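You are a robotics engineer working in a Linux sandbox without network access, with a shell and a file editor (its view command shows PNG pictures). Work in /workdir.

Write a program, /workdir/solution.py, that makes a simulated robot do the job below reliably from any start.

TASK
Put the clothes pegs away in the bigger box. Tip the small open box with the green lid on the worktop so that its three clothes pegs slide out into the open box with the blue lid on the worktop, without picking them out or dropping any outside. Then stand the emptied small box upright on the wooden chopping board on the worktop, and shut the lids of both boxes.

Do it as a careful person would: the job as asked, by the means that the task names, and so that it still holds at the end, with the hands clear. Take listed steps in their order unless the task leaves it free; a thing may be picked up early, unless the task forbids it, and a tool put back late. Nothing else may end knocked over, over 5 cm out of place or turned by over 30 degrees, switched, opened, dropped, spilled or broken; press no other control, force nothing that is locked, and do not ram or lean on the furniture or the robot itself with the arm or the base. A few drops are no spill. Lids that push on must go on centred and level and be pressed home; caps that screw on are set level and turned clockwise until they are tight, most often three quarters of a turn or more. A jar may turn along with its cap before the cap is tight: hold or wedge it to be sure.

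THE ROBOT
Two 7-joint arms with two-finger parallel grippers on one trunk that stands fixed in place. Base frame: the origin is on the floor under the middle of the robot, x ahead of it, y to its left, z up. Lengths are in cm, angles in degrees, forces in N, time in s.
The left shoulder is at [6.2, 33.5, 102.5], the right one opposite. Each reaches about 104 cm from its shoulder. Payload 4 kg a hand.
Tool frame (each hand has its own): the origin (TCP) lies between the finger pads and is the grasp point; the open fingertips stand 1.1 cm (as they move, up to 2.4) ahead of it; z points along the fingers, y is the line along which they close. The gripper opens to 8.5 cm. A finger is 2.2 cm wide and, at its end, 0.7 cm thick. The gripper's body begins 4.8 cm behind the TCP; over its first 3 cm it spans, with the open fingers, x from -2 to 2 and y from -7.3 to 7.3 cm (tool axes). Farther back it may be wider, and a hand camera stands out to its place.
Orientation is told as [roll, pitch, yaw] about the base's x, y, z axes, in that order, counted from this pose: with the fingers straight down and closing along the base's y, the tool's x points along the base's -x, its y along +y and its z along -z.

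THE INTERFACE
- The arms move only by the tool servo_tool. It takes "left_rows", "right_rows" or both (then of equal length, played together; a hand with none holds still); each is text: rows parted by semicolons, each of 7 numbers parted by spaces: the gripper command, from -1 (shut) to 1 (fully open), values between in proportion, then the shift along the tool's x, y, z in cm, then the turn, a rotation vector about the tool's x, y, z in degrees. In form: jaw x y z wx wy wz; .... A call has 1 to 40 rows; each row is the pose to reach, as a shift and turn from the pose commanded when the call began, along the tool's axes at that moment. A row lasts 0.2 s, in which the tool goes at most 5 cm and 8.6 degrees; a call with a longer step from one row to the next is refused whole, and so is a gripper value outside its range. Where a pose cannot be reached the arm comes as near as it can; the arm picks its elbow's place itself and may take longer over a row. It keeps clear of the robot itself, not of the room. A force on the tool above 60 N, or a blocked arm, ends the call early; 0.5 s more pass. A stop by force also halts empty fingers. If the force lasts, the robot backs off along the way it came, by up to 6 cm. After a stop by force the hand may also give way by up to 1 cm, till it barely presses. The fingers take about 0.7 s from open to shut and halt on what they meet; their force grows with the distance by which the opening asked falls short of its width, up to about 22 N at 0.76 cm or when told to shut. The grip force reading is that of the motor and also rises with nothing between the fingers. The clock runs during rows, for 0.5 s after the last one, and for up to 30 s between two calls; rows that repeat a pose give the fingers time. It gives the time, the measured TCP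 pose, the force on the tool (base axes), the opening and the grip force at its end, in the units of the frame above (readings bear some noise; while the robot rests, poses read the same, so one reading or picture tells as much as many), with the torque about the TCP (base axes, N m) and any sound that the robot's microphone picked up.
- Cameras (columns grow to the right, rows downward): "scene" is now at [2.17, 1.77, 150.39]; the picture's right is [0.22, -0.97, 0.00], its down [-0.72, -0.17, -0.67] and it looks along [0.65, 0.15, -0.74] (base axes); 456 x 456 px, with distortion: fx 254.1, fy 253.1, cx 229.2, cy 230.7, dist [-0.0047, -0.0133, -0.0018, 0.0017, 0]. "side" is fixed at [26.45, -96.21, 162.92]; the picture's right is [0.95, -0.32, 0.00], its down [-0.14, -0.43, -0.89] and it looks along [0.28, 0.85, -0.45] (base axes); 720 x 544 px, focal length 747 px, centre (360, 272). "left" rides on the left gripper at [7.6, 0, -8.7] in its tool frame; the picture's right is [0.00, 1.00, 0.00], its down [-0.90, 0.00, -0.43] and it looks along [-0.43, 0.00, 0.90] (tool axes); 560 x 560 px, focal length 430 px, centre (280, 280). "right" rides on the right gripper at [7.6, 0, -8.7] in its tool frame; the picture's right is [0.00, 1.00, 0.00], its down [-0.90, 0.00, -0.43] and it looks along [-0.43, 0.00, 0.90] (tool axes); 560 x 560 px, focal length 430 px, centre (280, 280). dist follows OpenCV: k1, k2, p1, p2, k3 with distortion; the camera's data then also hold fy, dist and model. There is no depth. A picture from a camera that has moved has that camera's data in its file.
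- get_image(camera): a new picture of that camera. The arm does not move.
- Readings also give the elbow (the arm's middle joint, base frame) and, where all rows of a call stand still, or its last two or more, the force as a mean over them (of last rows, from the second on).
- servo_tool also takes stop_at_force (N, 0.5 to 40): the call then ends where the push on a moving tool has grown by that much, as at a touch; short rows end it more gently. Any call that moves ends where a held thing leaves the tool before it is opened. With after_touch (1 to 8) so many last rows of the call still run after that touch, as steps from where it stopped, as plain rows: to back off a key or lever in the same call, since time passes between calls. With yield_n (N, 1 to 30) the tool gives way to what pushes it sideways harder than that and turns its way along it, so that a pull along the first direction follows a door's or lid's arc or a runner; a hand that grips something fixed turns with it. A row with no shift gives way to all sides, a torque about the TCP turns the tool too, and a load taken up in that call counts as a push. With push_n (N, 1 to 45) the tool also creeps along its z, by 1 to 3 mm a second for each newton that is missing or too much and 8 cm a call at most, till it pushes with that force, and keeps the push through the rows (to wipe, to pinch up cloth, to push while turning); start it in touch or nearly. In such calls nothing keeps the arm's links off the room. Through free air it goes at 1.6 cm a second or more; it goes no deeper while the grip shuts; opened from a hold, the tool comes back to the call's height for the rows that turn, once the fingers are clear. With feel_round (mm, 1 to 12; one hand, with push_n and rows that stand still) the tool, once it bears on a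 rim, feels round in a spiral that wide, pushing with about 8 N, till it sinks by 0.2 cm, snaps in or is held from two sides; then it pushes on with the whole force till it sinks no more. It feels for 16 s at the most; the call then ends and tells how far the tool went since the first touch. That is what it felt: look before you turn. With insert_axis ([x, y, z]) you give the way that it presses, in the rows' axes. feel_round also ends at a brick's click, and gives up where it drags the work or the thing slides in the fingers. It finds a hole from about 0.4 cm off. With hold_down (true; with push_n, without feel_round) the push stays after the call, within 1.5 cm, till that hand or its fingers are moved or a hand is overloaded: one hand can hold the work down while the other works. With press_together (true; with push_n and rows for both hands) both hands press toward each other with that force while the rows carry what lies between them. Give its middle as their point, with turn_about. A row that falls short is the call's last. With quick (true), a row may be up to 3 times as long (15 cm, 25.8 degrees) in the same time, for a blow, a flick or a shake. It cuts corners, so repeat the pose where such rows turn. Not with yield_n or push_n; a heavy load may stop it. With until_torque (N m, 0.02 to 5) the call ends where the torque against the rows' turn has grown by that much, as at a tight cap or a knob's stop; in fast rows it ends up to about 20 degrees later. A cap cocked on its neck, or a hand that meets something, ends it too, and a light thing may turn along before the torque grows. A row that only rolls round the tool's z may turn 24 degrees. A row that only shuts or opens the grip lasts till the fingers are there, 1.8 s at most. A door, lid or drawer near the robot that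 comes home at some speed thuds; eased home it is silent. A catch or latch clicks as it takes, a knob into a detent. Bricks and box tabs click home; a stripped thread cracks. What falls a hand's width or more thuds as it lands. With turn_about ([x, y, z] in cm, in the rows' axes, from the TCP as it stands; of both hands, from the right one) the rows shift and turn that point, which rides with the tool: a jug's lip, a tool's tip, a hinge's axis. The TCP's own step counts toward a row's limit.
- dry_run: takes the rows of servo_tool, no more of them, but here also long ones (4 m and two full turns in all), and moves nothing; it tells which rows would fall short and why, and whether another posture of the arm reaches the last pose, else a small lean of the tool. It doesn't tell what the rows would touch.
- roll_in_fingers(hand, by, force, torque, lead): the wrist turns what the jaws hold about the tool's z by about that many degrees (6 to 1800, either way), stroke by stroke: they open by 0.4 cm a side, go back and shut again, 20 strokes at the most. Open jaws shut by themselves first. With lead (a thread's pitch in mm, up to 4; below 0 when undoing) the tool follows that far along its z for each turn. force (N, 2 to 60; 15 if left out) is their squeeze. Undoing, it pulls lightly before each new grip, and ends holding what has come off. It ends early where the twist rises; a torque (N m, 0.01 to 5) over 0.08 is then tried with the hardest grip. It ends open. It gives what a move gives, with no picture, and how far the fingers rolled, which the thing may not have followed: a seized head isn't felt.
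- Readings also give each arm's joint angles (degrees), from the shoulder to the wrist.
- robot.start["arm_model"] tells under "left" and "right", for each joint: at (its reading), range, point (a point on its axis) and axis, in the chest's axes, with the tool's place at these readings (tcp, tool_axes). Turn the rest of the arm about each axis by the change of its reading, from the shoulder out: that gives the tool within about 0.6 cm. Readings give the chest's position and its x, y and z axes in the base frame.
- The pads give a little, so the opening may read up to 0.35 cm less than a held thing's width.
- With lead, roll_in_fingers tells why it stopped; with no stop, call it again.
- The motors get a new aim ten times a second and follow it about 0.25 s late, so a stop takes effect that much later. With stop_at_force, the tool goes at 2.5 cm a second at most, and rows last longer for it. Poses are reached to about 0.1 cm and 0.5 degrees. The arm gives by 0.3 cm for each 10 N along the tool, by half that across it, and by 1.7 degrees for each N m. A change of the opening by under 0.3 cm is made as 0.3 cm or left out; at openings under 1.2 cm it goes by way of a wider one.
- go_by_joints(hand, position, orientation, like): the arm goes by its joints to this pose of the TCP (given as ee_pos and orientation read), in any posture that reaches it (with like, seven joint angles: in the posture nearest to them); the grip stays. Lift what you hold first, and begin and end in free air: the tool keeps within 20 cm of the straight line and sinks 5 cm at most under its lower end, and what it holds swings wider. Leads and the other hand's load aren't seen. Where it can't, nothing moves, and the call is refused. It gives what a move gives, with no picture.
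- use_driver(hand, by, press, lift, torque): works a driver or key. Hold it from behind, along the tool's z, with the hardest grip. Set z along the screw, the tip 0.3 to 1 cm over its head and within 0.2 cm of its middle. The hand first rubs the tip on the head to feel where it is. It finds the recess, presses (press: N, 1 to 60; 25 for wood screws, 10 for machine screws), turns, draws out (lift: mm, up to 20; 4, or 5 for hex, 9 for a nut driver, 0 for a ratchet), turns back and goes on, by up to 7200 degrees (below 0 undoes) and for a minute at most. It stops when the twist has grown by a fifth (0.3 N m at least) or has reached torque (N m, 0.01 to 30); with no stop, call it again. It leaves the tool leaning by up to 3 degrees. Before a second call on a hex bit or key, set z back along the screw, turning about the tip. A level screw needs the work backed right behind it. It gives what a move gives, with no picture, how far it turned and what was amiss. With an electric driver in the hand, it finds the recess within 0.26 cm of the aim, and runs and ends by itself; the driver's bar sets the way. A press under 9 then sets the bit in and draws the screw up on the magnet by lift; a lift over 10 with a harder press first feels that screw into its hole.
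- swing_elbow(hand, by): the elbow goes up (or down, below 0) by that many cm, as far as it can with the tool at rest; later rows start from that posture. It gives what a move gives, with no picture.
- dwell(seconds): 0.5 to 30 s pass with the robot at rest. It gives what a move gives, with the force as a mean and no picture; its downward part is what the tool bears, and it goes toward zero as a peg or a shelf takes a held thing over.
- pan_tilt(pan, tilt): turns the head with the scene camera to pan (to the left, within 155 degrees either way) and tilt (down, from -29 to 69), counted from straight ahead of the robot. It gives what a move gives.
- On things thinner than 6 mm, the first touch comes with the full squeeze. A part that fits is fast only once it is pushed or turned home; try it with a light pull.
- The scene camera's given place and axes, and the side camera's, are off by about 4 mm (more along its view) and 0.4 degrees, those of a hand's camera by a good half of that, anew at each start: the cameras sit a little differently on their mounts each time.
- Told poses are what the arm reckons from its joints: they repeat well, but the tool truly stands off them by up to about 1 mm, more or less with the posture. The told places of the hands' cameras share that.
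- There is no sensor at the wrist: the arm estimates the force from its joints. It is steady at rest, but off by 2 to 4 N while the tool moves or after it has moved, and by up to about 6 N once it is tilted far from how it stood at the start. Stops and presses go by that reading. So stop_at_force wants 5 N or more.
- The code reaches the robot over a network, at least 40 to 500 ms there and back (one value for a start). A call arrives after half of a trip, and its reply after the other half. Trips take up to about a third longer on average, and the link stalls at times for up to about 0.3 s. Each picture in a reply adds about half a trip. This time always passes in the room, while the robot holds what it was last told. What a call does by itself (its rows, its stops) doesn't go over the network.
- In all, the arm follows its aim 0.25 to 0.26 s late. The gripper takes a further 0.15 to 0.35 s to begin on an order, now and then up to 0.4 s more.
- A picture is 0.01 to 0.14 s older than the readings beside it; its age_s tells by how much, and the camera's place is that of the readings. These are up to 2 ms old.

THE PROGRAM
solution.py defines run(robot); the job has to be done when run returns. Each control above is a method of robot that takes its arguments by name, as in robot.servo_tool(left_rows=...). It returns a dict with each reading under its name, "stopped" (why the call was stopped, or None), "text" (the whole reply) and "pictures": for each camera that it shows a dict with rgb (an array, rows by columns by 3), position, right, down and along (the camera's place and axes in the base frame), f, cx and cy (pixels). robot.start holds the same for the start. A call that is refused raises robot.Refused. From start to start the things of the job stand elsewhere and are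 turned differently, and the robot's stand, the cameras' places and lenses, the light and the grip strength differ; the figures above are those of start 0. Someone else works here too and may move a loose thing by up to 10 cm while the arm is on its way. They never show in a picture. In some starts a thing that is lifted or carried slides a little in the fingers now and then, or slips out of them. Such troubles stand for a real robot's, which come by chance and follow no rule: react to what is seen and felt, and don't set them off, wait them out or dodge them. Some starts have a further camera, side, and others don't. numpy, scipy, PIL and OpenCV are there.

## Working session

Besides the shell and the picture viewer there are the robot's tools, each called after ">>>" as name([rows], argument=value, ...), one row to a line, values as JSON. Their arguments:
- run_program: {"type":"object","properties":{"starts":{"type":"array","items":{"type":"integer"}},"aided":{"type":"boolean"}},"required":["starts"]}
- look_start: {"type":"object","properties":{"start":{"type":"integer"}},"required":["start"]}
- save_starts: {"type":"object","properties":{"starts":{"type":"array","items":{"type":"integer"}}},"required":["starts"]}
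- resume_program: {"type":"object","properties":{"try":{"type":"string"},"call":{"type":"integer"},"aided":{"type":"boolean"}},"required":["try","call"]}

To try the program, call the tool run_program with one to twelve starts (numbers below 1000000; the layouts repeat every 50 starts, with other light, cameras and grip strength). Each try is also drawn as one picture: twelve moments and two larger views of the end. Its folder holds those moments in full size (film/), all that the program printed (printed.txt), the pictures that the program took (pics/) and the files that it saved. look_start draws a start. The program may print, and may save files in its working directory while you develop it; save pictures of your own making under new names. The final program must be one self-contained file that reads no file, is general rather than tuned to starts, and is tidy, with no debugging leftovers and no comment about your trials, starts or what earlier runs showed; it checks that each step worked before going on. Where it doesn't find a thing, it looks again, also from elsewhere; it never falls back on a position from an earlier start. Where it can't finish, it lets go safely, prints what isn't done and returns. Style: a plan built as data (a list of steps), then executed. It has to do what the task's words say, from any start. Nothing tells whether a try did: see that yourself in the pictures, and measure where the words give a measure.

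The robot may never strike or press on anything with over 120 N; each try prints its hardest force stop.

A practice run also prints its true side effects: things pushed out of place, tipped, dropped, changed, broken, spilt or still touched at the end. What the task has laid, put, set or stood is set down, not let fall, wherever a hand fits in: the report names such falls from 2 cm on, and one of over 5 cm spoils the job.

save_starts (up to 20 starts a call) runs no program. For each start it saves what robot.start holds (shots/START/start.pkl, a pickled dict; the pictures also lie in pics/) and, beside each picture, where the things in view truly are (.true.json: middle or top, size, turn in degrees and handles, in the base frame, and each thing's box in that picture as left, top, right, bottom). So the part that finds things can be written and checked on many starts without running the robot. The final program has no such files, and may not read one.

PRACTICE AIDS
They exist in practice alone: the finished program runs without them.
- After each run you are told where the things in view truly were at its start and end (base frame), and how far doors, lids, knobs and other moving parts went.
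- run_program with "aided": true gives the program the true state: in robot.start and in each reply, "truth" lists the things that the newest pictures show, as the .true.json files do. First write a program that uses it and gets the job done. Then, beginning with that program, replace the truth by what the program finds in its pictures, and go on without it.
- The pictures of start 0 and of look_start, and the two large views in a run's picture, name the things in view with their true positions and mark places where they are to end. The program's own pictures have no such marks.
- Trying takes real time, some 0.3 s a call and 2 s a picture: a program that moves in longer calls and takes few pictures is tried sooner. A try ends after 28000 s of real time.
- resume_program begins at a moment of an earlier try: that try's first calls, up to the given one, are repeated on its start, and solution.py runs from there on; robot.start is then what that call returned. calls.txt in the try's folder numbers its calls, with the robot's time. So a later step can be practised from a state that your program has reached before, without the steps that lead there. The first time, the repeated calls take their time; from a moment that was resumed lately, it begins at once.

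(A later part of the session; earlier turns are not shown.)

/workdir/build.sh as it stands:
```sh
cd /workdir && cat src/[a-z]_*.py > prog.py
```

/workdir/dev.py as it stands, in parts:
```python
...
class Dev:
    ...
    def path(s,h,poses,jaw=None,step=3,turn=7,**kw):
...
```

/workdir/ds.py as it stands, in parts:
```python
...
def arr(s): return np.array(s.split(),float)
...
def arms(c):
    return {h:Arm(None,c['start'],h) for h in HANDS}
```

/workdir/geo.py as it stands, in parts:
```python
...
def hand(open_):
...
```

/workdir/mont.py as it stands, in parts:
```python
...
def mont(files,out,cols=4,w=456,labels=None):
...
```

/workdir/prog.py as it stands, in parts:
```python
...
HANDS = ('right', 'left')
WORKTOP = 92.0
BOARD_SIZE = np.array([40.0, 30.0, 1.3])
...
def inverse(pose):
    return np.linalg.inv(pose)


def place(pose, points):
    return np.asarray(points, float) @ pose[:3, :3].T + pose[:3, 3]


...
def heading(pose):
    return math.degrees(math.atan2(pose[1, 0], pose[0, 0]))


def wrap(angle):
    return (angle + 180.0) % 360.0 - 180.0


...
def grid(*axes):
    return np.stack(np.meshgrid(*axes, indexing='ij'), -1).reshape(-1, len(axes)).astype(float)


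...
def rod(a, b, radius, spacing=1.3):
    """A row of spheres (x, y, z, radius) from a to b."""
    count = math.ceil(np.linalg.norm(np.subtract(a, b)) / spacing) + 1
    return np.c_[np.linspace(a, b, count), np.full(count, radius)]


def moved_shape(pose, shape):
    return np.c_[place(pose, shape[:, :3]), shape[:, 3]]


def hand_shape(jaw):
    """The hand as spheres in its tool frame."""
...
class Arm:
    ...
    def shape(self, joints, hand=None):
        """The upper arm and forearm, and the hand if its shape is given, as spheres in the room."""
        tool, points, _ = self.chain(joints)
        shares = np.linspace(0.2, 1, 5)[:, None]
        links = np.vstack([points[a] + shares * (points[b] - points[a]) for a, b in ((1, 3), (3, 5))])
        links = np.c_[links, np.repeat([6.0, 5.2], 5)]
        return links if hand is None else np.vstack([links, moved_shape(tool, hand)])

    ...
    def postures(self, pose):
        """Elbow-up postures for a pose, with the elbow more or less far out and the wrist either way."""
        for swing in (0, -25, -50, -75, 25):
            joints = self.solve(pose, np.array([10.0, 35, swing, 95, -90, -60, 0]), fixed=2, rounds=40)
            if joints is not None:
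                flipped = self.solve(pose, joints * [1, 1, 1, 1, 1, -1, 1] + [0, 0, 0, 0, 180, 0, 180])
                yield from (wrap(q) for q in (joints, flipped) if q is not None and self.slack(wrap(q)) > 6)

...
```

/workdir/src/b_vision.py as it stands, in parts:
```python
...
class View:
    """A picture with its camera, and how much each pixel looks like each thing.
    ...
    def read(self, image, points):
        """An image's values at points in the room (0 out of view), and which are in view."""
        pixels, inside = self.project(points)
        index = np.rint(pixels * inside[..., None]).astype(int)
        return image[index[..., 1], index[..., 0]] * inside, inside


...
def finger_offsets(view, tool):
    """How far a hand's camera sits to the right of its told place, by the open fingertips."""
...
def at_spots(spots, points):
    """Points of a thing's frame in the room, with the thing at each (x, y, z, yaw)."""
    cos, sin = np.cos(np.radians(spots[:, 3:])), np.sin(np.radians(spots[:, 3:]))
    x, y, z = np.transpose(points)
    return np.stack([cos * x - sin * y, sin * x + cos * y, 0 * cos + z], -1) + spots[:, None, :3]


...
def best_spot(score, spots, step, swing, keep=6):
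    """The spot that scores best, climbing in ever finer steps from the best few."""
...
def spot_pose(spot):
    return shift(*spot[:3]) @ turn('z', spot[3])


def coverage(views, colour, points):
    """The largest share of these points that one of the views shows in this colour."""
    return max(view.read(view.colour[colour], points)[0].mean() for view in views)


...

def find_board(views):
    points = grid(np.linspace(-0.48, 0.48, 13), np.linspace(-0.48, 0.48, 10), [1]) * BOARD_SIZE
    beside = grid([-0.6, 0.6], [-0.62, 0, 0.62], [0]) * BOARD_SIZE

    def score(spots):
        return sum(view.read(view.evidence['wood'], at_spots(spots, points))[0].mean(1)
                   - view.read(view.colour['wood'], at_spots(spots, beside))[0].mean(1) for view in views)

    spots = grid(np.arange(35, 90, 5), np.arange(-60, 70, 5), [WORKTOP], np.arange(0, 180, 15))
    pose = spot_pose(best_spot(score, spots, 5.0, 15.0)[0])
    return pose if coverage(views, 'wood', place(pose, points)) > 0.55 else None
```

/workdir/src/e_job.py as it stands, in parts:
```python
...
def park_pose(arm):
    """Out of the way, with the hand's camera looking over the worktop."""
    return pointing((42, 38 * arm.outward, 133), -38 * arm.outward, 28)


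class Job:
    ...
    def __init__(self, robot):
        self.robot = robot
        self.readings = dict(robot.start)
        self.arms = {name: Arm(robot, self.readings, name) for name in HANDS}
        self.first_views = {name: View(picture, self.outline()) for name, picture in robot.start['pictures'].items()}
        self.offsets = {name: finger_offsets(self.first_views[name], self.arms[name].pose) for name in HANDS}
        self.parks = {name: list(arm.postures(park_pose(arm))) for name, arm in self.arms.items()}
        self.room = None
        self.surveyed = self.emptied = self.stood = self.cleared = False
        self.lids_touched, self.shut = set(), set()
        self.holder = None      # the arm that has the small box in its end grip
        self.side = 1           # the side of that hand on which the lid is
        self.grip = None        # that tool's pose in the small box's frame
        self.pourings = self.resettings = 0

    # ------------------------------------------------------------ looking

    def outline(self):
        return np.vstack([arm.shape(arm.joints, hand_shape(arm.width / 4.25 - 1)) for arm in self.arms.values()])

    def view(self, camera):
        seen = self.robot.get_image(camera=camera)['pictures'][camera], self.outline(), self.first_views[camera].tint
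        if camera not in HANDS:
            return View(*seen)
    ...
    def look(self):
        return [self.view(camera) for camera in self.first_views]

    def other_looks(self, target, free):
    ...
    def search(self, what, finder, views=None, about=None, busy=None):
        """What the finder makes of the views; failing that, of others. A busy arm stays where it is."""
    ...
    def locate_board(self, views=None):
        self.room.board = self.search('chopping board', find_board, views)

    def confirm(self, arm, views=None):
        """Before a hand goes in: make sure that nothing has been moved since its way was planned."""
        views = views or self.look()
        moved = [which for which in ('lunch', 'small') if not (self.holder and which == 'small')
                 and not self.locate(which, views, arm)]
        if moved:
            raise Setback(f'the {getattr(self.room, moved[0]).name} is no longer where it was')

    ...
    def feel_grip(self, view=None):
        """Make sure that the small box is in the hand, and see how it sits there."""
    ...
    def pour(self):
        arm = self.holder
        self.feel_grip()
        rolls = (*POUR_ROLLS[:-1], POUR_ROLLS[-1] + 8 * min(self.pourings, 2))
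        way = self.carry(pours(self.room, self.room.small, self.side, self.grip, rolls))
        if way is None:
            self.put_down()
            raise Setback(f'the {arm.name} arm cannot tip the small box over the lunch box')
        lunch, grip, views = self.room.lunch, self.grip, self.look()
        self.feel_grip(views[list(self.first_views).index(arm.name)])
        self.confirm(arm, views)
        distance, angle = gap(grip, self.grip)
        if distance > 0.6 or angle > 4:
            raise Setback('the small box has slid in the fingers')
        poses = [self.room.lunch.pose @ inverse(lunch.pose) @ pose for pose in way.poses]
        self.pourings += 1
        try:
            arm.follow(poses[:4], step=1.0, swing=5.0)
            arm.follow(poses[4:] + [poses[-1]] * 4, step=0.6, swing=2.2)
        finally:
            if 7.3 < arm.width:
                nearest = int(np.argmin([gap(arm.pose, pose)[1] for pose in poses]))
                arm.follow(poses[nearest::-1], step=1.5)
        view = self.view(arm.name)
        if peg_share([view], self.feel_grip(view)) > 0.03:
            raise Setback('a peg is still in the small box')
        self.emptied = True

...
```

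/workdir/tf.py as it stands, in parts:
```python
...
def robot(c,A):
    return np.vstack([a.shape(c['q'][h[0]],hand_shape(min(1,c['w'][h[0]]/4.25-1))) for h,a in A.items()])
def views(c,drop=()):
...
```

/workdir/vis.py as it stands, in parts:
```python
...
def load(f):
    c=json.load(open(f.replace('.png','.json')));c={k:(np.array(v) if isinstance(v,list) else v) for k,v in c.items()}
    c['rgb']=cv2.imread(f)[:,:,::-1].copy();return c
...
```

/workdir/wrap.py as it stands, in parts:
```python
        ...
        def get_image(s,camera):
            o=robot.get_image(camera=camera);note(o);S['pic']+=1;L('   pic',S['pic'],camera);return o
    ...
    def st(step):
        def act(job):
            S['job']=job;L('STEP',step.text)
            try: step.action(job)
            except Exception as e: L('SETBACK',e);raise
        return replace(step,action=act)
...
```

```bash
cd /workdir; python3 summ.py 014 | cut -c1-900; cat lg.sh; sh lg.sh 014_start3 | sed -n 55,130p
```

```text
014_start1 grip/box:l c6.7 y0 p23 | lunch box c9.4 (1, -20, 4, 2.5) | [37]thud, thud, thud | board c0.9 | [71]grip[-0.6 -0.  -0.4][-0.   1.2  0. ] | reach/green lid:r c0.9 y37 p40 | reach/green lid:l c0.0 y-60 p62 | [115]click | reach/blue lid:r c0.0 y45 p62 | [135]click maxerr [0.4 0.2 1.2 2.3]
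014_start3 grip/box:r c10.2 y0 p23 | lunch box c10.1 (1, 40, 22, 1.6) | [38]thud, thud | board c0.6 | 
   !![76] SETBACK the chopping board is not to be seen
   | [77]grip[-0.5 -0.  -0.5][-0.4  1.   0. ] | board c0.6 | 
   !![112] SETBACK the chopping board is not to be seen
   | board c0.6 | 
   !![148] SETBACK the chopping board is not to be seen
   | board c0.6 | 
   !![184] SETBACK the chopping board is not to be seen
   | board c0.6 | 
   !![220] SETBACK the chopping board is not to be seen
   | board c0.6 | 
   !![255] SETBACK the chopping board is not to be seen
   | board c0.3 maxerr [0.4 0.1 0.4 0.6]
014_start5 move/rim:r c0.0 y-180 p90 | grip/box:r c5.0 y0 p23 | [50]grip[-0.4 -0.  -0.6][-0.1  1.1  0. ] | lunch box c4.7 (1, 70, 4, 2.6) | [55]grip[-0.5 -0.  -0.6][-0.1  1.2  0. ] | [55]MOVED | 
   ??[55] locate False lunch [ 45.9 -21.7 92. ] 66.4 lid 115.6 ERR [2. 1.4] -0.6 lid 0.6 tilt 0 0.4s
   | 
   !![55] SETBACK the lunch box is no longer where it was
   | [56]grip[-0.5 -0.  -0.6][-0.2  1.3  0. ] | lunch box c4.7 (1, 70, 4, 2.6) | [66]MOVED | 
   !![66] SETBACK the lunch box is no longer where it was
   | [67]grip[-0.4 -0.  -0.6][-0.3  1.5  0. ] | lunch box c5.2 (1, 70, 4, 2.6) | [72]grip[-0.4 -0.  -0.6][-0.3  1.2  0. ] | [90]thud | [92]grip[-0.5 -0.  -0.6][-0.4  1.6  0. ] | [93]grip[-0.5 -0.  -0.7][-0.4  1.7  0. ] | board c4.8 | [99]grip[-0.4 -0.  -0.6][-0.3  1.2  0. ] | reach/green lid:r c0.6 y61 p27 | reach/green lid:l c0.0 y-75 p62 | [137]click | reach/blue lid:l c0.0 y-75 p62 | [157]click maxerr [2.  1.4 1.1 1.7]
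014_start6 grip/box:r c8.9 y0 p23 | [29]grip[-0.3 -0.  -0.7][0.4 2.1 0. ] | [30]grip[-0.3 -0.  -0.8][0.5 1.9 0. ] | lunch box c8.5 (1, -30, 4, 3.0) | [35]grip[-0.3 -0.  -0.8][0.4 1.9 0. ] | [39]grip[-0.3 -0.  -0.8][0.3 2.  0. ] | [40]grip[-0.3 -0.  -0.9][0.1 2.4 0. ] | board c0.0 | 
   !![92] SETBACK the chopping board is not to be seen
   | [93]grip[-0.3 -0.  -0.7][0.1 1.8 0. ] | board c0.0 | 
   !![143] SETBACK the chopping board is not to be seen
   | board c0.0 | 
   !![194] SETBACK the chopping board is not to be seen
   | board c0.0 | 
   !![245] SETBACK the chopping board is not to be seen
   | board c0.0 | 
   !![296] SETBACK the chopping board is not to be seen
   | board c0.0 | 
   !![347] SETBACK the chopping board is not to be seen
   | board c0.0 maxerr [0.2 0.1 0.5 0.7]
014_start7 grip/box:l c9.6 y-0 p23 | [31]grip[-0.5 -0.  -0.5][0.1 0.5 0. ] | lunch box c9.5 (1, -30, 4, 2.5) | [36]grip[-0.3 -0.  -0.9][0.1 0.5 0. ] | [38]thud, thud | [40]grip[-0.5 -0.  -0.5][-0.1  0.4  0. ] | [41]grip[-0.6 -0.  -0.5][-0.2  0.5  0. ] | board c0.9 | [47]grip[-0.6 -0.  -0.4][-0.2  1.4  0. ] | reach/green lid:r c0.4 y51 p18 | reach/green lid:l c0.0 y-45 p76 | [91]click | reach/blue lid:r c0.7 y30 p50 | [113]click maxerr [0.3 0.3 1.3 1.9]
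014_start8 move/rim:r c1.8 y180 p90 | grip/box:r c5.1 y-0 p23 | lunch box c5.1 (-1, -40, 4, 2.5) | [55]thud | board c0.0 | [66]F12 | reach/green lid:l c1.5 y72 p61 | reach/green lid:l c0.0 y-45 p62 | [106]click | reach/blue lid:r c0.0 y30 p62 | [126]click maxerr [0.4 0.5 0.7 0.8]
# usage: lg.sh RUN [pattern]
for d in /workdir/runs/$1*; do echo "== $d"; grep -aE "${2:-STEP|SETBACK|REFUSED|way|carry|locate|grip |peg share|stopped|heard|Error|board}" $d/log.txt | sed -E 's/\{.stop_at_force.: ([0-9]+)\}/sf\1/; s/ +/ /g; s/: the force on the tool changed//' | cut -c1-${W:-170}; done
```

```bash
cd /workdir; sed -E 's/ +/ /g' runs/014_start3/log.txt | sed -n 40,75p | cut -c1-200; ls runs/014_start3/pics | sed -n 1,70p | tr '\n' ' '; cat mont.py; cat ds.py; cat tf.py
```

```text
[ 30 44.8] pic 13 right
[ 30 44.8] grip [-0.4 -0. -0.3] [0.1 0.7 0. ] [-0.1 0.1 0.1] pegs [[47.5, 1.9, 93.0], [47.4, -0.2, 93.0], [47.4, -2.1, 93.0]]
[ 30 44.8] STEP tip the pegs into the lunch box
[ 31 44.8] pic 14 right
[ 31 44.8] grip [-0.4 -0. -0.3] [0.1 0.7 0. ] [-0. 0.1 0.1] pegs [[47.5, 1.9, 93.0], [47.4, -0.2, 93.0], [47.4, -2.1, 93.0]]
[ 32 53.0] servo r 29 j-1.0 [ 57.6 -17. 112.5] err [ 0. -0.1 -0.2] F [-1.5 2.5 -1.3] w 8.05 [-65.5 35. -88.9 120.3 -4. -3.2 42.4] dq 8 
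[ 32 53.0] carry reach over the lunch box c10.1 (1, 40, 22, 1.6) 0.7s
[ 33 53.0] pic 15 scene
[ 34 53.0] pic 16 right
[ 35 53.0] pic 17 left
[ 36 53.0] pic 18 side
[ 36 53.0] grip [-0.4 -0. -0.4] [0. 0.5 0. ] [0.1 0.1 0.4] pegs [[59.0, -13.7, 111.0], [60.3, -15.3, 111.0], [61.5, -16.8, 111.0]]
[ 36 53.0] locate True lunch [ 67.9 -15.9 92. ] 56.4 lid 115.2 ERR [0.2 0.1] 0.4 lid 0.2 tilt 0 0.3s
[ 37 58.1] servo r 18 j-1.0 [ 58.9 -16.4 110.3] err [ 0.1 -0. 0. ] F [-1.1 1.9 -3. ] w 8.05 [-54.7 41.4 -71.1 100.7 -31.7 33.6 3.5] dq 0 
[ 38 64.8] servo r 31 j-1.0 [ 61.9 -19.1 109.8] err [-0. 0.1 -0.1] F [-0.8 2.7 -2.4] w 8.0 [-60.3 62.7 -79.8 109.6 -59.7 17.7 -5.3] dq 1 heard: thud, thud
[ 39 70.4] servo r 24 j-1.0 [ 57.3 -16.9 112.7] err [-0.1 -0. 0. ] F [-0.3 4.6 -2.6] w 8.0 [-65.9 35.2 -89.7 120.9 -5.7 -3.9 44.1] dq 1 
[ 40 70.4] pic 19 right
[ 40 70.4] grip [-0.4 -0. -0.3] [-0.1 0.4 0. ] [0. 0.1 0.5] pegs [[70.3, -14.0, 93.9], [72.0, -14.7, 92.9], [65.9, -13.4, 93.5]]
[ 40 70.4] peg share 0.000
[ 40 70.4] STEP stand the small box on the board
[ 41 70.4] pic 20 right
[ 41 70.4] grip [-0.4 -0. -0.4] [-0.2 0.7 0. ] [0.1 0.1 0.4] pegs [[70.3, -14.0, 93.9], [72.0, -14.7, 92.9], [65.9, -13.4, 93.5]]
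[ 42 83.0] servo r 37 j-1.0 [41.2 38.1 98.2] err [-0.4 -0.1 -0.1] F [ 0.2 2. -0.7] w 8.0 [ 56.9 49.9 -28.7 87.2 -54.5 -45.5 55.6] dq 1 
[ 42 83.0] carry to board c0.6 4.0s
[ 43 83.0] pic 21 scene
[ 44 83.0] pic 22 right
[ 45 83.0] pic 23 left
[ 46 83.0] pic 24 side
[ 48 85.2] pic 25 scene
[ 49 85.2] pic 26 right
[ 50 85.2] pic 27 left
[ 51 85.2] pic 28 side
[ 52 88.5] joints l [ 44.2 29.2 123.7] [-26.2 -4.4 -0.1 90.3 -40.8 84.7 56.4] dq 3 
[ 53 90.8] joints l [ 45.4 20.3 118.2] [ -5.2 -2. -8.7 89.8 -19.7 72.6 26.3] dq 11 
[ 54 93.2] joints l [ 45.3 7.4 118. ] [ 10. 0.8 -24.6 88.8 3.1 60.6 -5.4] dq 25 
[ 55 93.2] pic 29 scene
000_left.json 000_left.png 000_right.json 000_right.png 000_scene.json 000_scene.png 000_side.json 000_side.png 009_scene.json 009_scene.png 010_right.json 010_right.png 011_left.json 011_left.png 012_side.json 012_side.png 023_scene.json 023_scene.png 024_right.json 024_right.png 025_left.json 025_left.png 026_side.json 026_side.png 028_scene.json 028_scene.png 029_right.json 029_right.png 030_left.json 030_left.png 031_side.json 031_side.png 036_right.json 036_right.png 037_right.json 037_right.png 040_scene.json 040_scene.png 041_right.json 041_right.png 042_left.json 042_left.png 043_side.json 043_side.png 050_right.json 050_right.png 051_right.json 051_right.png 054_scene.json 054_scene.png 055_right.json 055_right.png 056_left.json 056_left.png 057_side.json 057_side.png 059_scene.json 059_scene.png 060_right.json 060_right.png 061_left.json 061_left.png 062_side.json 062_side.png 067_scene.json 067_scene.png 068_right.json 068_right.png 069_left.json 069_left.png import sys,cv2,numpy as np,os
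def mont(files,out,cols=4,w=456,labels=None):
    ims=[]
    for i,f in enumerate(files):
        im=cv2.imread(f) if isinstance(f,str) else f
        if im is None: im=np.zeros((w,w,3),np.uint8)
        im=cv2.resize(im,(w,int(im.shape[0]*w/im.shape[1])),interpolation=cv2.INTER_AREA if im.shape[1]>w else cv2.INTER_CUBIC)
        cv2.putText(im,labels[i] if labels else str(i),(4,16),0,0.5,(0,255,255),1)
        ims.append(im)
    h=max(i.shape[0] for i in ims)
    ims=[np.pad(i,((0,h-i.shape[0]),(0,0),(0,0))) for i in ims]
    while len(ims)%cols: ims.append(np.zeros_like(ims[0]))
    cv2.imwrite(out,np.vstack([np.hstack(ims[i:i+cols]) for i in range(0,len(ims),cols)]))
if __name__=='__main__':
    mont([f'shots/{s}/pics/000_scene.png' for s in range(12)],'mine/m1.png')
    mont([f'shots/{s}/pics/000_scene.png' for s in range(12,20)],'mine/m2.png',labels=[str(s) for s in range(12,20)])
"""Cases for the box finder, read from the logs of aided runs."""
import re,glob,json,pickle,cv2,numpy as np
import prog
from prog import *
def pic(d,n,cam):
    f=f'{d}/pics/{n:03d}_{cam}';p=json.load(open(f+'.json'));p['rgb']=cv2.imread(f+'.png')[:,:,::-1].copy();return p
def arr(s): return np.array(s.split(),float)
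def cases(pattern):
    for d in sorted(glob.glob(f'/workdir/runs/{pattern}')):
        s=int(d.split('start')[-1]);st=pickle.load(open(f'/workdir/shots/{s%50}/start.pkl','rb'))
        q={h[0]:np.array(st[h+'_joint angles']) for h in HANDS};w={'l':8.5,'r':8.5};pics=[];known={};edge=None;held=False;step=''
        names=sorted(glob.glob(d+'/pics/*.png'))
        names=[x.split('/')[-1][:-4].split('_') for x in names];names=[(int(a),b) for a,b in names if int(a)]
        for l in open(d+'/log.txt',errors='replace'):
            b=l[13:].strip()
            if b.startswith('STEP'): step=b[5:]
            if b.startswith('joints') and 'REF' not in b: q[b[7]]=arr(re.findall(r'\[(.*?)\]',b)[1]);pics=[]
            elif b.startswith('servo') and 'REF' not in b:
                q[b[6]]=arr(re.findall(r'\[(.*?)\]',b)[3]);w[b[6]]=float(re.search(r' w (\S+)',b).group(1));pics=[]
            elif b.startswith('pic'):
                n,c=names[int(b.split()[1])-1];pics=[p for p in pics if p[1]!=c]+[(n,c)]
            elif b.startswith('board'): m=re.match(r'board \[(.*?)\] (\S+)',b);edge=Room(float(b.split()[-1]),spot_pose([*arr(m[1]),92,float(m[2])]))
            elif b.startswith('locate'):
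                m=re.search(r'locate (\w+) (\w+) \[(.*?)\] (\S+) lid (\S+) ERR \[(.*?)\] (\S+) lid (\S+) tilt (\S+)',b)
                if not m or not pics or m[9]!='0' and float(m[9])>5: continue
                p=arr(m[3]);kind={'small':SMALL_BOX,'lunch':LUNCH_BOX}[m[2]]
                t=replace(kind,pose=spot_pose([*(p[:2]-arr(m[6])),p[2],float(m[4])-float(m[7])]),lid=float(m[5])-float(m[8].replace('None','0')))
                yield dict(dir=d,id=f"{d.split('/')[-1]}:{l[1:4].strip()}",start=st,q=dict(q),w=dict(w),pics=list(pics),truth=t,kind=kind,edge=edge,step=step,old=(p,float(m[4]),float(m[5])))
def arms(c):
    return {h:Arm(None,c['start'],h) for h in HANDS}
from ds import *
import sys,time
np.set_printoptions(precision=1,suppress=True,linewidth=200)
def robot(c,A):
    return np.vstack([a.shape(c['q'][h[0]],hand_shape(min(1,c['w'][h[0]]/4.25-1))) for h,a in A.items()])
def views(c,drop=()):
    A=arms(c);R=robot(c,A);V=[]
    for n,cam in c['pics']:
        if cam in drop: continue
        p0=pic(c['dir'],0,cam);v0=View(p0,R);off=None
        if cam in HANDS:
            o=finger_offsets(v0,A[cam].pose);off=float(np.median(o)) if o else None
        V.append(View(pic(c['dir'],n,cam),R,v0.tint,off))
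    return V
def err(b,t):
    if b is None: return None
    return np.array([np.linalg.norm(b.position[:2]-t.position[:2]),wrap(heading(b.pose)-heading(t.pose)),b.lid-t.lid,b.position[2]-t.position[2]])
if __name__=='__main__':
  rng=np.random.default_rng(0);n=0;bad=0;T0=time.time()
  for c in cases(sys.argv[1]):
    t=c['truth']
    if len(sys.argv)>2 and not any(c['id'].endswith(x) for x in sys.argv[2:]): continue
    lids='shut' in c['step'] or 'check' in c['step'];angles=LID_ANGLES if lids else (LID_OPEN,)
    levels=(BOARD_TOP,WORKTOP) if t.colour=='green' and ('stand' in c['step'] or lids) else (WORKTOP,)
    out=[]
    for drop in ((),('side',)):
        V=views(c,drop)
        near=replace(t,pose=shift(*rng.normal(0,0.25,2))@t.pose@turn('z',rng.normal(0,1)))
        a=rng.uniform(0,6.3);r=rng.uniform(2.5,10);far=replace(t,pose=shift(r*np.cos(a),r*np.sin(a))@t.pose@turn('z',rng.normal(0,15)))
        for name,b in (('near',near),('far',far)):
            e=err(find_box(V,b,levels,angles,c['edge']),t);n+=1
            lim=1 if name=='near' else 2
            if e is None or e[0]>0.7*lim or abs(e[1])>3*lim or abs(e[2])>4*lim or abs(e[3])>.5: out.append(f"{name}{'-' if drop else ''} {e}");bad+=1
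    if out: print(c['id'],t.colour,'lid %.0f'%t.lid,*out,flush=True)
  print(n,bad,time.time()-T0)
```

```bash
cd /workdir; cat > /tmp/v.py <<'E'
import sys; sys.path.insert(0,'/workdir')
from mont import mont
import glob
d='runs/014_start3/pics/'
f=[d+x+'.png' for x in ['009_scene','010_right','011_left','012_side','054_scene','055_right','056_left','057_side']]
d='runs/014_start6/pics/'
g=sorted(glob.glob(d+'*.png'));print([x.split('/')[-1] for x in g][:50])
mont(f,'mine/a.png',w=400)
E
python3 /tmp/v.py
```

```text
['000_left.png', '000_right.png', '000_scene.png', '000_side.png', '009_scene.png', '010_right.png', '011_left.png', '012_side.png', '022_scene.png', '023_right.png', '024_left.png', '025_side.png', '027_scene.png', '028_right.png', '029_left.png', '030_side.png', '035_right.png', '036_right.png', '039_scene.png', '040_right.png', '041_left.png', '042_side.png', '049_right.png', '050_right.png', '053_scene.png', '054_right.png', '055_left.png', '056_side.png', '058_scene.png', '059_right.png', '060_left.png', '061_side.png', '066_scene.png', '067_right.png', '068_left.png', '069_side.png', '079_scene.png', '080_right.png', '081_left.png', '082_side.png', '093_scene.png', '094_right.png', '095_left.png', '096_side.png', '106_scene.png', '107_right.png', '108_left.png', '109_side.png', '114_right.png', '116_scene.png']
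```

View /workdir/mine/a.png

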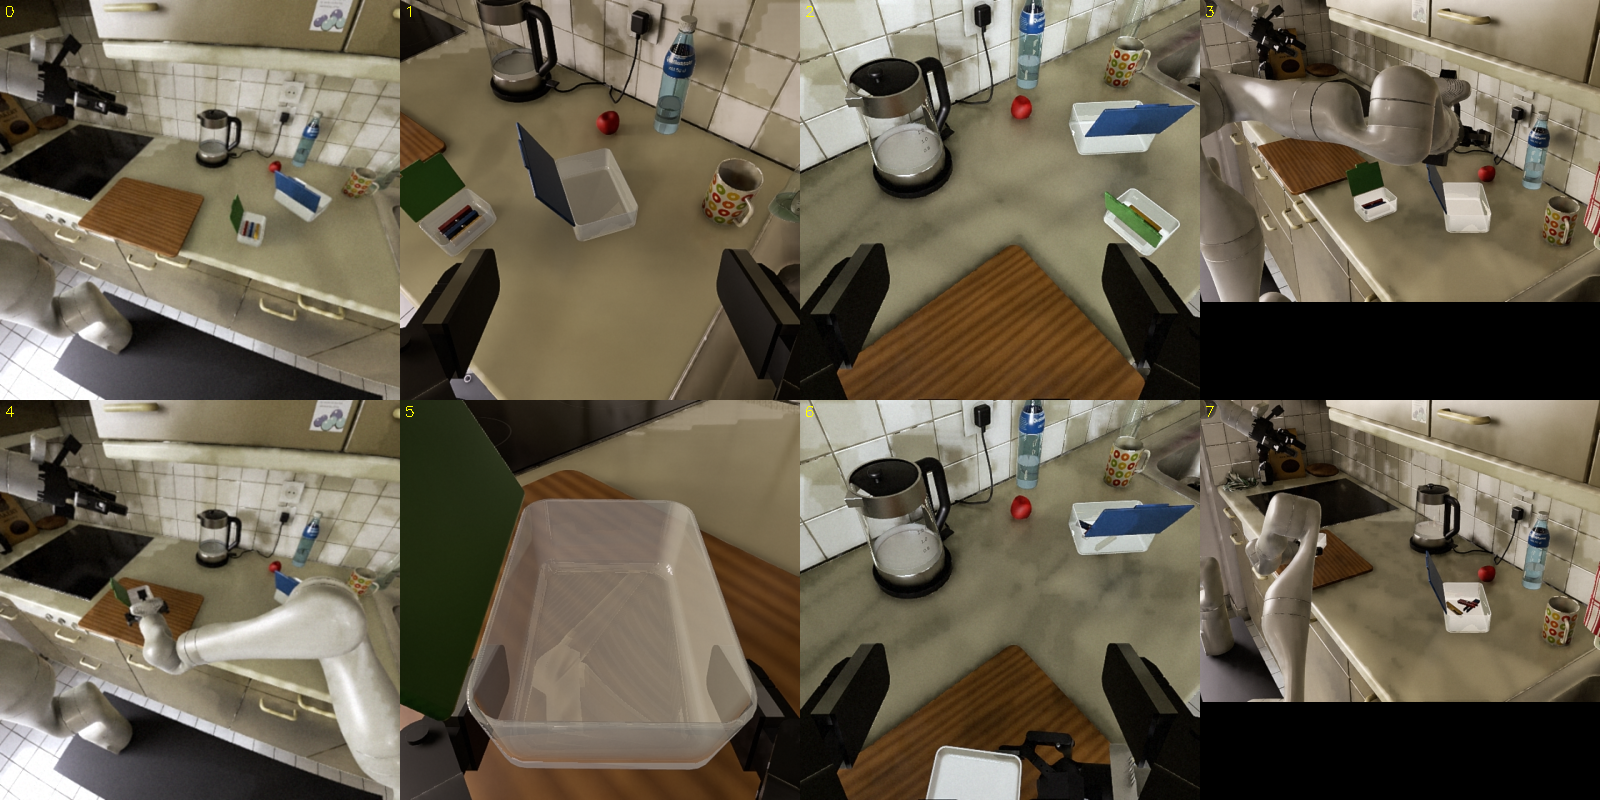

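```bash
cd /workdir; sed -E 's/ +/ /g' runs/014_start5/log.txt | sed -n 62,100p | cut -c1-180; python3 - <<'E'
import glob
print([x.split('/')[-1] for x in sorted(glob.glob('/workdir/runs/014_start5/pics/*.png'))][20:50])
E
cat t7.py
```

```text
[ 47 89.4] servo r 12 j1.0 [49.2 -0.1 94.3] err [-0.1 0. 0.1] F [ 0.4 -0.7 2.2] w 8.52 [ 67.2 37.1 2. 123.3 -74.9 -59.1 20.3] dq 0 {'stop_at_force': 12} 
[ 48 91.7] servo r 3 j-1.0 [49.2 -0.1 94.3] err [-0. 0. 0.] F [-0.1 -1.9 2.7] w 8.04 [ 67.3 37.1 2. 123.2 -75.2 -59.2 20.6] dq 0 
[ 49 91.7] pic 21 right
[ 49 91.7] grip [-0.3 -0. -0.5] [0.1 0.9 0. ] [ 0.1 -0.1 0.1] pegs [[52.7, 2.1, 93.0], [52.6, 0.0, 93.0], [52.6, -2.0, 93.0]]
[ 49 91.7] STEP tip the pegs into the lunch box
[ 50 91.7] pic 22 right
[ 50 91.7] grip [-0.4 -0. -0.6] [-0.1 1.1 0. ] [ 0.2 -0.1 0.1] pegs [[52.7, 2.1, 93.0], [52.6, 0.0, 93.0], [52.6, -2.0, 93.0]]
[ 51 101.5] servo r 31 j-1.0 [ 36. -25.4 112.1] err [ 0. -0.1 -0.1] F [-1.5 -0.7 1.2] w 8.04 [ 72. -47.6 74.8 126.5 -24.7 49.1 89.5] dq 1 
[ 51 101.5] carry reach over the lunch box c4.7 (1, 70, 4, 2.6) 1.2s
[ 52 101.5] pic 23 scene
[ 53 101.5] pic 24 right
[ 54 101.5] pic 25 left
[ 55 101.5] pic 26 side
[ 55 101.5] grip [-0.5 -0. -0.6] [-0.1 1.2 0. ] [-0. 0.2 0.1] pegs [[36.0, -21.4, 110.8], [37.8, -22.2, 110.7], [39.6, -23.0, 110.7]]
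[ 55 101.5] locate False lunch [ 45.9 -21.7 92. ] 66.4 lid 115.6 ERR [2. 1.4] -0.6 lid 0.6 tilt 0 0.4s
[ 55 101.5] SETBACK the lunch box is no longer where it was
[ 55 101.5] STEP tip the pegs into the lunch box
[ 56 101.5] pic 27 right
[ 56 101.5] grip [-0.5 -0. -0.6] [-0.2 1.3 0. ] [-0. 0.2 0.1] pegs [[36.0, -21.4, 110.8], [37.8, -22.2, 110.8], [39.6, -23.0, 110.7]]
[ 57 107.0] servo r 8 j-1.0 [ 38.1 -24. 112.3] err [0.1 0.1 0.1] F [0.4 0.3 1.3] w 8.04 [ 76.3 -45.9 76.3 125.5 -26.7 46.2 90. ] dq 0 
[ 57 107.0] carry reach over the lunch box c4.7 (1, 70, 4, 2.6) 0.1s
[ 58 107.0] pic 28 scene
[ 59 107.0] pic 29 right
[ 60 107.0] pic 30 left
[ 61 107.0] pic 31 side
[ 61 107.0] grip [-0.4 -0. -0.5] [-0.3 1.6 0. ] [0. 0.2 0.2] pegs [[38.0, -20.0, 110.9], [39.9, -20.9, 110.9], [41.7, -21.7, 110.9]]
[ 63 110.4] pic 32 scene
[ 64 110.4] pic 33 right
[ 65 110.4] pic 34 left
[ 66 110.4] pic 35 side
[ 66 110.4] locate False lunch [ 43.9 -23. 92. ] 65.9 lid 113.7 ERR [-0. 0.1] -1.1 lid -1.3 tilt 0 1.0s
[ 66 110.4] SETBACK the lunch box is no longer where it was
[ 66 110.4] STEP tip the pegs into the lunch box
[ 67 110.4] pic 36 right
[ 67 110.4] grip [-0.4 -0. -0.6] [-0.3 1.5 0. ] [0. 0.2 0.2] pegs [[38.0, -20.0, 110.9], [39.9, -20.9, 110.9], [41.7, -21.7, 110.9]]
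[ 68 115.9] servo r 7 j-1.0 [ 35.5 -26.2 112.8] err [-0.1 -0. -0. ] F [-1.5 -0.8 1.2] w 8.04 [ 69.2 -46.9 73.8 125.6 -25.1 51.7 89.4] dq 0 
[ 68 115.9] carry reach over the lunch box c5.2 (1, 70, 4, 2.6) 0.2s
[ 69 115.9] pic 37 scene
[ 70 115.9] pic 38 right
['050_scene.png', '051_right.png', '052_left.png', '053_side.png', '058_right.png', '059_right.png', '062_scene.png', '063_right.png', '064_left.png', '065_side.png', '066_right.png', '068_scene.png', '069_right.png', '070_left.png', '071_side.png', '073_scene.png', '074_right.png', '075_left.png', '076_side.png', '077_right.png', '079_scene.png', '080_right.png', '081_left.png', '082_side.png', '084_scene.png', '085_right.png', '086_left.png', '087_side.png', '093_scene.png', '094_right.png']
from tf import *
from mont import mont
ims=[];lab=[]
for c in cases(sys.argv[1]):
    if any(c['id'].endswith(x) for x in sys.argv[2:]):
        V=views(c);t=c['truth'];f=fit_standing(V,t,0.4,1.0);print(c['id'],err(f.box,t),round(f.support),round(f.shown,2),round(f.missing,2))
        for v in V:
            g=fit_standing([v],t,0.4,1.0);print('     ',round(g.support),round(g.shown,2),round(g.missing,2),end='')
            im=v.rgb[:,:,::-1].astype(np.uint8).copy();ev=v.evidence[t.colour]
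            e=np.stack([127+127*ev]*3,-1).astype(np.uint8);e[v.hidden>0,0]=255
            c0,ins=v.project(t.position[None]+[0,0,6]);
            if not ins[0]: continue
            r=14*v.focal[0]/np.linalg.norm(v.origin-t.position);k=110/r;M=np.array([[k,0,110-k*c0[0,0]],[0,k,110-k*c0[0,1]]])
            o=t.lid_outline();px=v.project(place(t.pose@t.hinge(),np.c_[o,0*o[:,0]]))[0]*k+M[:,2]
            for x in (im,e):
                x=cv2.warpAffine(x,M,(220,220),flags=cv2.INTER_LINEAR);cv2.polylines(x,[np.int32(px)],True,(0,0,255),1);ims.append(x);lab.append(c['id'][9:])
        print()
mont(ims,'mine/m.png',8,220,lab)
```

```bash
cd /workdir; ls shots | wc -l; python3 t7.py '014_start5' :55 :66
```

```text
40
014_start5:55 [ 0.  -0.5 -0.6  0. ] 140 0.42 0.11
      126 0.3 0.0      0 0.15 0.04      0 0.0 0.0      10 0.02 0.0
014_start5:66 [ 0.1 -1.1 -1.4  0. ] 126 0.36 0.07
      123 0.29 0.0      4 0.06 0.08      0 0.0 0.0      0 0.01 0.0
```

View /workdir/mine/m.png

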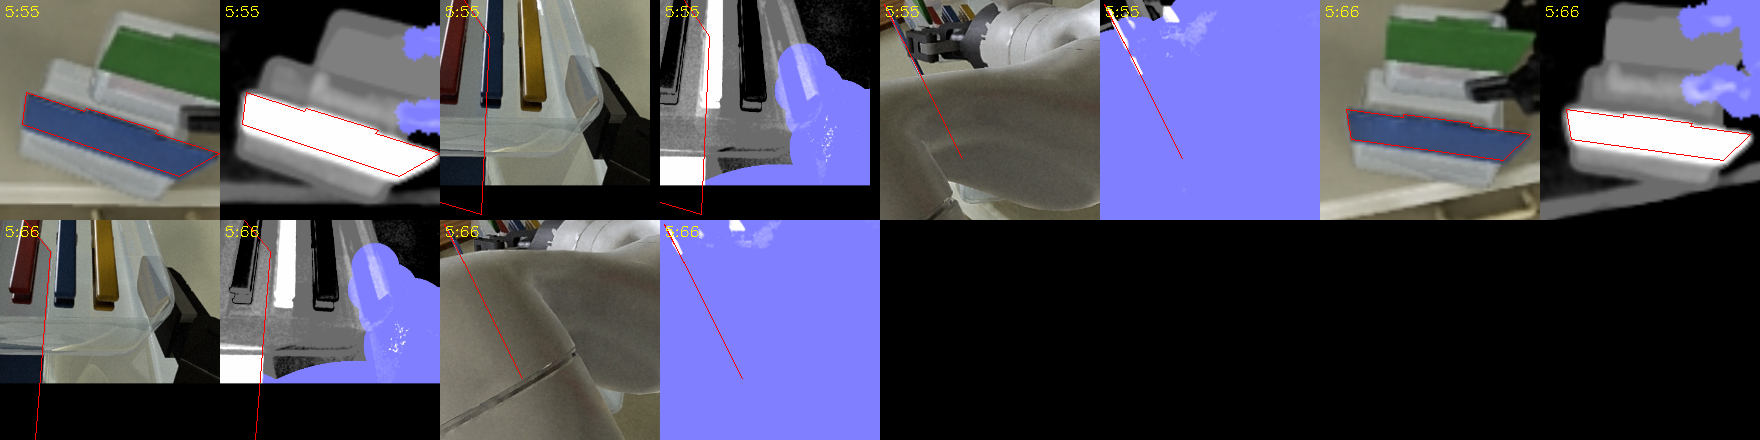

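```bash
cd /workdir; python3 - <<'E'
import re
def sub(f,a,b,n=1):
    t=open(f).read();assert t.count(a)>=1,(f,a);open(f,'w').write(t.replace(a,b) if n==0 else t.replace(a,b,n))
open('/workdir/ed.py','w').write('''def sub(f,a,b,n=1):
    f='/workdir/'+f
    t=open(f).read();assert t.count(a)>=1,(f,a);assert n==0 or t.count(a)==1,('many',f,a);open(f,'w').write(t.replace(a,b))
def cut(f,a,b,new):
    f='/workdir/'+f
    t=open(f).read();i=t.index(a);j=t.index(b,i) if b else len(t);open(f,'w').write(t[:i]+new+t[j:])
''')
from ed import *
cut('src/b_vision.py','def find_board',None,'''def find_board(views, known=None):
    """The board's pose, or None. It is taken to be where it was known unless it looks otherwise."""
    points = grid(np.linspace(-0.47, 0.47, 13), np.linspace(-0.46, 0.46, 10), [1]) * BOARD_SIZE
    beside = np.vstack([grid([-0.55, 0.55], np.linspace(-0.4, 0.4, 5), [0.5]),
                        grid(np.linspace(-0.4, 0.4, 6), [-0.57, 0.57], [0.5])]) * BOARD_SIZE

    def score(spots):
        return sum(view.read(view.evidence['wood'], at_spots(spots, points))[0].mean(1)
                   - 0.5 * view.read(view.colour['wood'], at_spots(spots, beside))[0].mean(1) for view in views)

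    spot, value = best_spot(score, grid(np.arange(35, 90, 5), np.arange(-60, 70, 5), [WORKTOP], np.arange(0, 180, 15)), 5.0, 15.0)
    unmoved = known is not None and score(np.array([[*known[:3, 3], heading(known)]]))[0] > 0.9 * value
    pose = known if unmoved else spot_pose(spot)
    return pose if value > 0.5 and coverage(views, 'wood', place(pose, points)) > 0.25 else None


''')
sub('src/e_job.py','''    def outline(self):
        return np.vstack([arm.shape(arm.joints, hand_shape(arm.width / 4.25 - 1)) for arm in self.arms.values()])

    def view(self, camera):
        seen = self.robot.get_image(camera=camera)['pictures'][camera], self.outline(), self.first_views[camera].tint
''','''    def outline(self, camera):
        """What may hide things from a camera: the arms, and the small box in another's hand."""
        shapes = [arm.shape(arm.joints, hand_shape(arm.width / 4.25 - 1)) for arm in self.arms.values()]
        if self.holder is not None and self.holder.name != camera:
            shapes.append(moved_shape(self.holder.pose @ inverse(self.grip), rod((-3, 0, 2.2), (3, 0, 2.2), 3.8, 2)))
        return np.vstack(shapes)

    def view(self, camera):
        seen = self.robot.get_image(camera=camera)['pictures'][camera], self.outline(camera), self.first_views[camera].tint
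''')
sub('src/e_job.py','''        return [self.view(camera) for camera in self.first_views]
''','''        """The views of all cameras but the one that the small box fills."""
        return [self.view(camera) for camera in self.first_views if self.holder is None or camera != self.holder.name]
''')
sub('src/e_job.py','''        self.first_views = {name: View(picture, self.outline()) for name, picture in robot.start['pictures'].items()}
        self.offsets = {name: finger_offsets(self.first_views[name], self.arms[name].pose) for name in HANDS}
        self.parks = {name: list(arm.postures(park_pose(arm))) for name, arm in self.arms.items()}
''','''        self.parks = {name: list(arm.postures(park_pose(arm))) for name, arm in self.arms.items()}
''')
sub('src/e_job.py','''        self.pourings = self.resettings = 0
''','''        self.pourings = self.resettings = 0
        self.first_views = {name: View(picture, self.outline(name)) for name, picture in robot.start['pictures'].items()}
        self.offsets = {name: finger_offsets(self.first_views[name], self.arms[name].pose) for name in HANDS}
''')
sub('src/e_job.py','''        self.room.board = self.search('chopping board', find_board, views)
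''','''        known = self.room.board
        self.room.board = self.search('chopping board', lambda seen: find_board(seen, known), views,
                                      None if known is None else known[:3, 3])
''')
sub('src/e_job.py','''        lunch, grip, views = self.room.lunch, self.grip, self.look()
        self.feel_grip(views[list(self.first_views).index(arm.name)])
        self.confirm(arm, views)
''','''        lunch, grip = self.room.lunch, self.grip
        self.confirm(arm)
        self.feel_grip()
''')
E
sh build.sh
cat > tb.py <<'E'
"""Board finder on every full look of aided runs."""
from tf import *
def looks(pattern):
    for d in sorted(glob.glob(f'/workdir/runs/{pattern}')):
        s=int(d.split('start')[-1]);st=pickle.load(open(f'/workdir/shots/{s%50}/start.pkl','rb'))
        q={h[0]:np.array(st[h+'_joint angles']) for h in HANDS};w={'l':8.5,'r':8.5};pics=[];step=''
        names=[x.split('/')[-1][:-4].split('_') for x in sorted(glob.glob(d+'/pics/*.png'))];names=[(int(a),b) for a,b in names if int(a)]
        txt=open(d+'/log.txt',errors='replace').read()
        m=re.search(r'board \[.*?\] \S+ \(\[(.*?), (.*?)\], (.*?)\)',txt)
        if not m: continue
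        t=np.array(m.groups(),float);k=0
        for l in txt.split('\n'):
            b=l[13:].strip()
            if b.startswith('STEP'): step=b[5:]
            if b.startswith('joints') and 'REF' not in b: q[b[7]]=arr(re.findall(r'\[(.*?)\]',b)[1]);pics=[]
            elif b.startswith('servo') and 'REF' not in b:
                q[b[6]]=arr(re.findall(r'\[(.*?)\]',b)[3]);w[b[6]]=float(re.search(r' w (\S+)',b).group(1));pics=[]
            elif b.startswith('pic'):
                n,c=names[int(b.split()[1])-1];pics=[p for p in pics if p[1]!=c]+[(n,c)]
                if c=='side' and (step[:5] in ('find ','stand') or 'check' in step) and k<5:
                    k+=1;held=[h for h in HANDS if 7.3<w[h[0]]<8.3]
                    yield dict(dir=d,id=f"{d.split('/')[-1]}:{l[1:4].strip()}",start=st,q=dict(q),w=dict(w),pics=[p for p in pics if p[1] not in held],truth=t,step=step,held=held)
if __name__=='__main__':
  rng=np.random.default_rng(0)
  for c in looks(sys.argv[1]):
    t=c['truth'];o=[]
    for drop in ((),('side',)):
        V=views(c,drop)
        a=rng.uniform(0,6.3);r=rng.uniform(3,10)
        for known in (None,spot_pose([*t[:2]+rng.normal(0,.4,2),92,t[2]+rng.normal()]),spot_pose([*t[:2]+r*np.array([np.cos(a),np.sin(a)]),92,t[2]])):
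            p=find_board(V,known)
            o.append('None' if p is None else '%.1f/%.0f'%(np.linalg.norm(p[:2,3]-t[:2]),wrap(2*(heading(p)-t[2]))/2))
    print(c['id'],c['step'][:5],c['held'],*o,flush=True)
E
time python3 tb.py '01[34]*'
```

```text
013_start1:10 find  [] 1.0/1 0.3/-1 1.0/1 0.5/-0 0.5/-1 0.5/-0
013_start1:68 stand ['left'] 1.6/0 1.6/0 1.6/0 None None None
013_start1:72 stand ['left'] 1.6/0 1.6/0 1.6/0 1.6/-0 1.6/-0 1.6/-0
013_start1:79 stand ['left'] 1.0/1 0.2/0 1.0/1 1.7/1 1.7/1 1.7/1
013_start1:88 stand [] 1.0/1 1.0/1 1.0/1 1.0/-1 1.0/-1 1.0/-1
013_start2:11 find  [] 0.5/-1 0.3/-1 0.5/-1 0.6/-1 0.5/-1 0.6/-1
013_start2:44 stand ['left'] 0.7/0 0.7/0 0.7/0 0.6/-1 0.6/-1 0.6/-1
013_start2:53 stand [] 0.5/-1 0.5/2 0.5/-1 0.5/1 0.4/2 0.5/1
013_start2:166 take  [] 0.5/-1 0.5/-1 0.5/-1 0.5/0 0.6/2 0.5/0
013_start3:10 find  [] 1.0/0 0.3/0 1.0/0 0.7/0 0.6/-1 0.7/0
013_start3:14 find  [] 1.0/0 0.4/1 1.0/0 1.0/0 0.9/0 1.0/0
013_start3:21 find  [] 0.4/0 0.1/1 0.4/0 1.0/0 0.4/1 1.0/0
013_start3:27 find  [] 1.0/0 0.6/-0 1.0/0 0.7/0 0.1/-1 0.7/0
013_start4:10 find  [] 1.1/0 0.2/1 1.1/0 0.9/-1 0.9/-1 0.9/-1
013_start4:44 stand ['right'] 0.9/-1 0.9/-1 0.9/-1 1.0/0 0.8/-1 1.0/0
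013_start4:53 stand [] 0.8/-2 0.3/-1 0.8/-2 1.0/0 0.1/-1 1.0/0
013_start4:141 take  [] 0.9/-1 0.2/-0 0.9/-1 1.0/-1 0.6/2 1.0/-1
013_start5:10 find  [] 0.7/0 0.4/0 0.7/0 0.7/1 0.7/-2 0.7/1
013_start5:14 find  [] 0.8/-1 0.5/-0 0.8/-1 0.7/1 0.6/0 0.7/1
013_start5:83 stand [] 0.6/1 0.7/-0 3.6/0 0.2/3 0.6/-0 0.2/3
013_start5:93 stand [] 0.7/0 0.7/1 0.7/0 0.7/1 0.7/1 0.7/1
013_start5:99 stand [] 0.2/1 0.6/2 0.2/1 0.2/1 0.2/-0 0.2/1
013_start9:10 find  [] 0.6/-0 0.6/-0 0.6/-0 0.6/2 0.6/1 0.6/2
013_start9:43 stand ['right'] 1.1/2 0.5/-1 1.1/2 0.1/2 0.7/-2 0.1/2
013_start9:52 stand [] 0.6/-1 0.7/-0 0.6/-1 0.6/-1 0.7/-0 0.6/-1
013_start9:133 take  [] 0.9/-1 0.5/-0 0.9/-1 0.6/-1 0.5/-1 0.6/-1
014_start1:10 find  [] 1.0/1 1.0/-0 1.0/1 1.0/-0 0.3/-1 1.0/-0
014_start1:45 stand ['left'] 1.3/2 1.3/2 1.3/2 1.8/-0 0.4/0 1.8/-0
014_start1:50 stand ['left'] 1.1/0 0.6/-0 1.1/0 1.3/-0 1.3/-0 1.3/-0
014_start1:56 stand ['left'] 1.3/1 0.6/-1 1.3/1 None None None
014_start1:66 stand ['left'] 1.3/1 0.6/1 1.3/1 None None None
014_start3:10 find  [] 0.7/0 0.3/0 0.7/0 0.7/0 0.7/1 0.7/0
014_start3:46 stand ['right'] 0.7/0 0.4/1 0.7/0 1.0/1 1.0/1 1.0/1
014_start3:51 stand ['right'] 0.7/0 0.2/-0 0.7/0 0.7/1 0.3/0 0.7/1
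014_start3:58 stand ['right'] 1.3/0 1.3/0 1.3/0 1.0/3 0.6/-0 1.0/3
014_start3:66 stand ['right'] 0.7/0 0.7/1 0.7/0 0.8/1 0.8/1 0.8/1
014_start5:10 find  [] 0.7/0 0.3/1 0.7/0 0.7/1 0.4/-1 0.7/1
014_start5:98 stand ['right'] 0.8/1 0.4/1 0.8/1 0.8/1 0.6/-1 0.8/1
014_start5:107 stand [] 0.7/1 0.3/1 0.7/1 0.7/2 0.4/-1 0.7/2
014_start5:168 take  [] 0.7/1 0.5/0 0.7/1 0.7/2 0.2/1 0.7/2
014_start6:10 find  [] 0.8/1 0.8/1 0.8/1 0.7/0 0.7/0 0.7/0
014_start6:45 stand ['right'] 0.8/0 0.5/0 0.8/0 0.7/0 0.7/0 0.7/0
014_start6:50 stand ['right'] 0.8/0 0.8/0 0.8/0 0.7/0 0.7/0 0.7/0
014_start6:57 stand ['right'] 0.8/0 0.8/0 0.8/0 1.5/0 1.5/0 1.5/0
014_start6:67 stand ['right'] 1.1/0 0.7/1 1.1/0 None None None
014_start7:11 find  [] 0.6/1 0.6/0 0.6/1 0.6/1 0.2/1 0.6/1
014_start7:46 stand ['left'] 0.1/4 0.5/1 0.1/4 0.1/3 0.1/3 0.1/3
014_start7:55 stand [] 0.8/-1 0.3/-0 0.8/-1 0.8/2 0.8/2 0.8/2
014_start7:124 take  [] 0.8/-2 0.6/-0 0.8/-2 0.6/1 0.5/1 0.6/1
014_start8:9 find  [] 0.7/1 0.3/-1 0.7/1 0.5/1 0.5/-1 0.5/1
014_start8:63 stand ['right'] 1.2/1 1.2/1 1.2/1 0.9/-0 0.6/1 0.9/-0
014_start8:72 stand [] 0.3/-0 0.6/0 0.3/-0 0.1/-3 0.4/-0 0.1/-3
014_start8:136 take  [] 0.6/-0 0.5/-1 0.6/-0 0.5/2 0.7/0 0.5/2
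real	2m10.426s
user	1m50.547s
sys	0m2.884s
```

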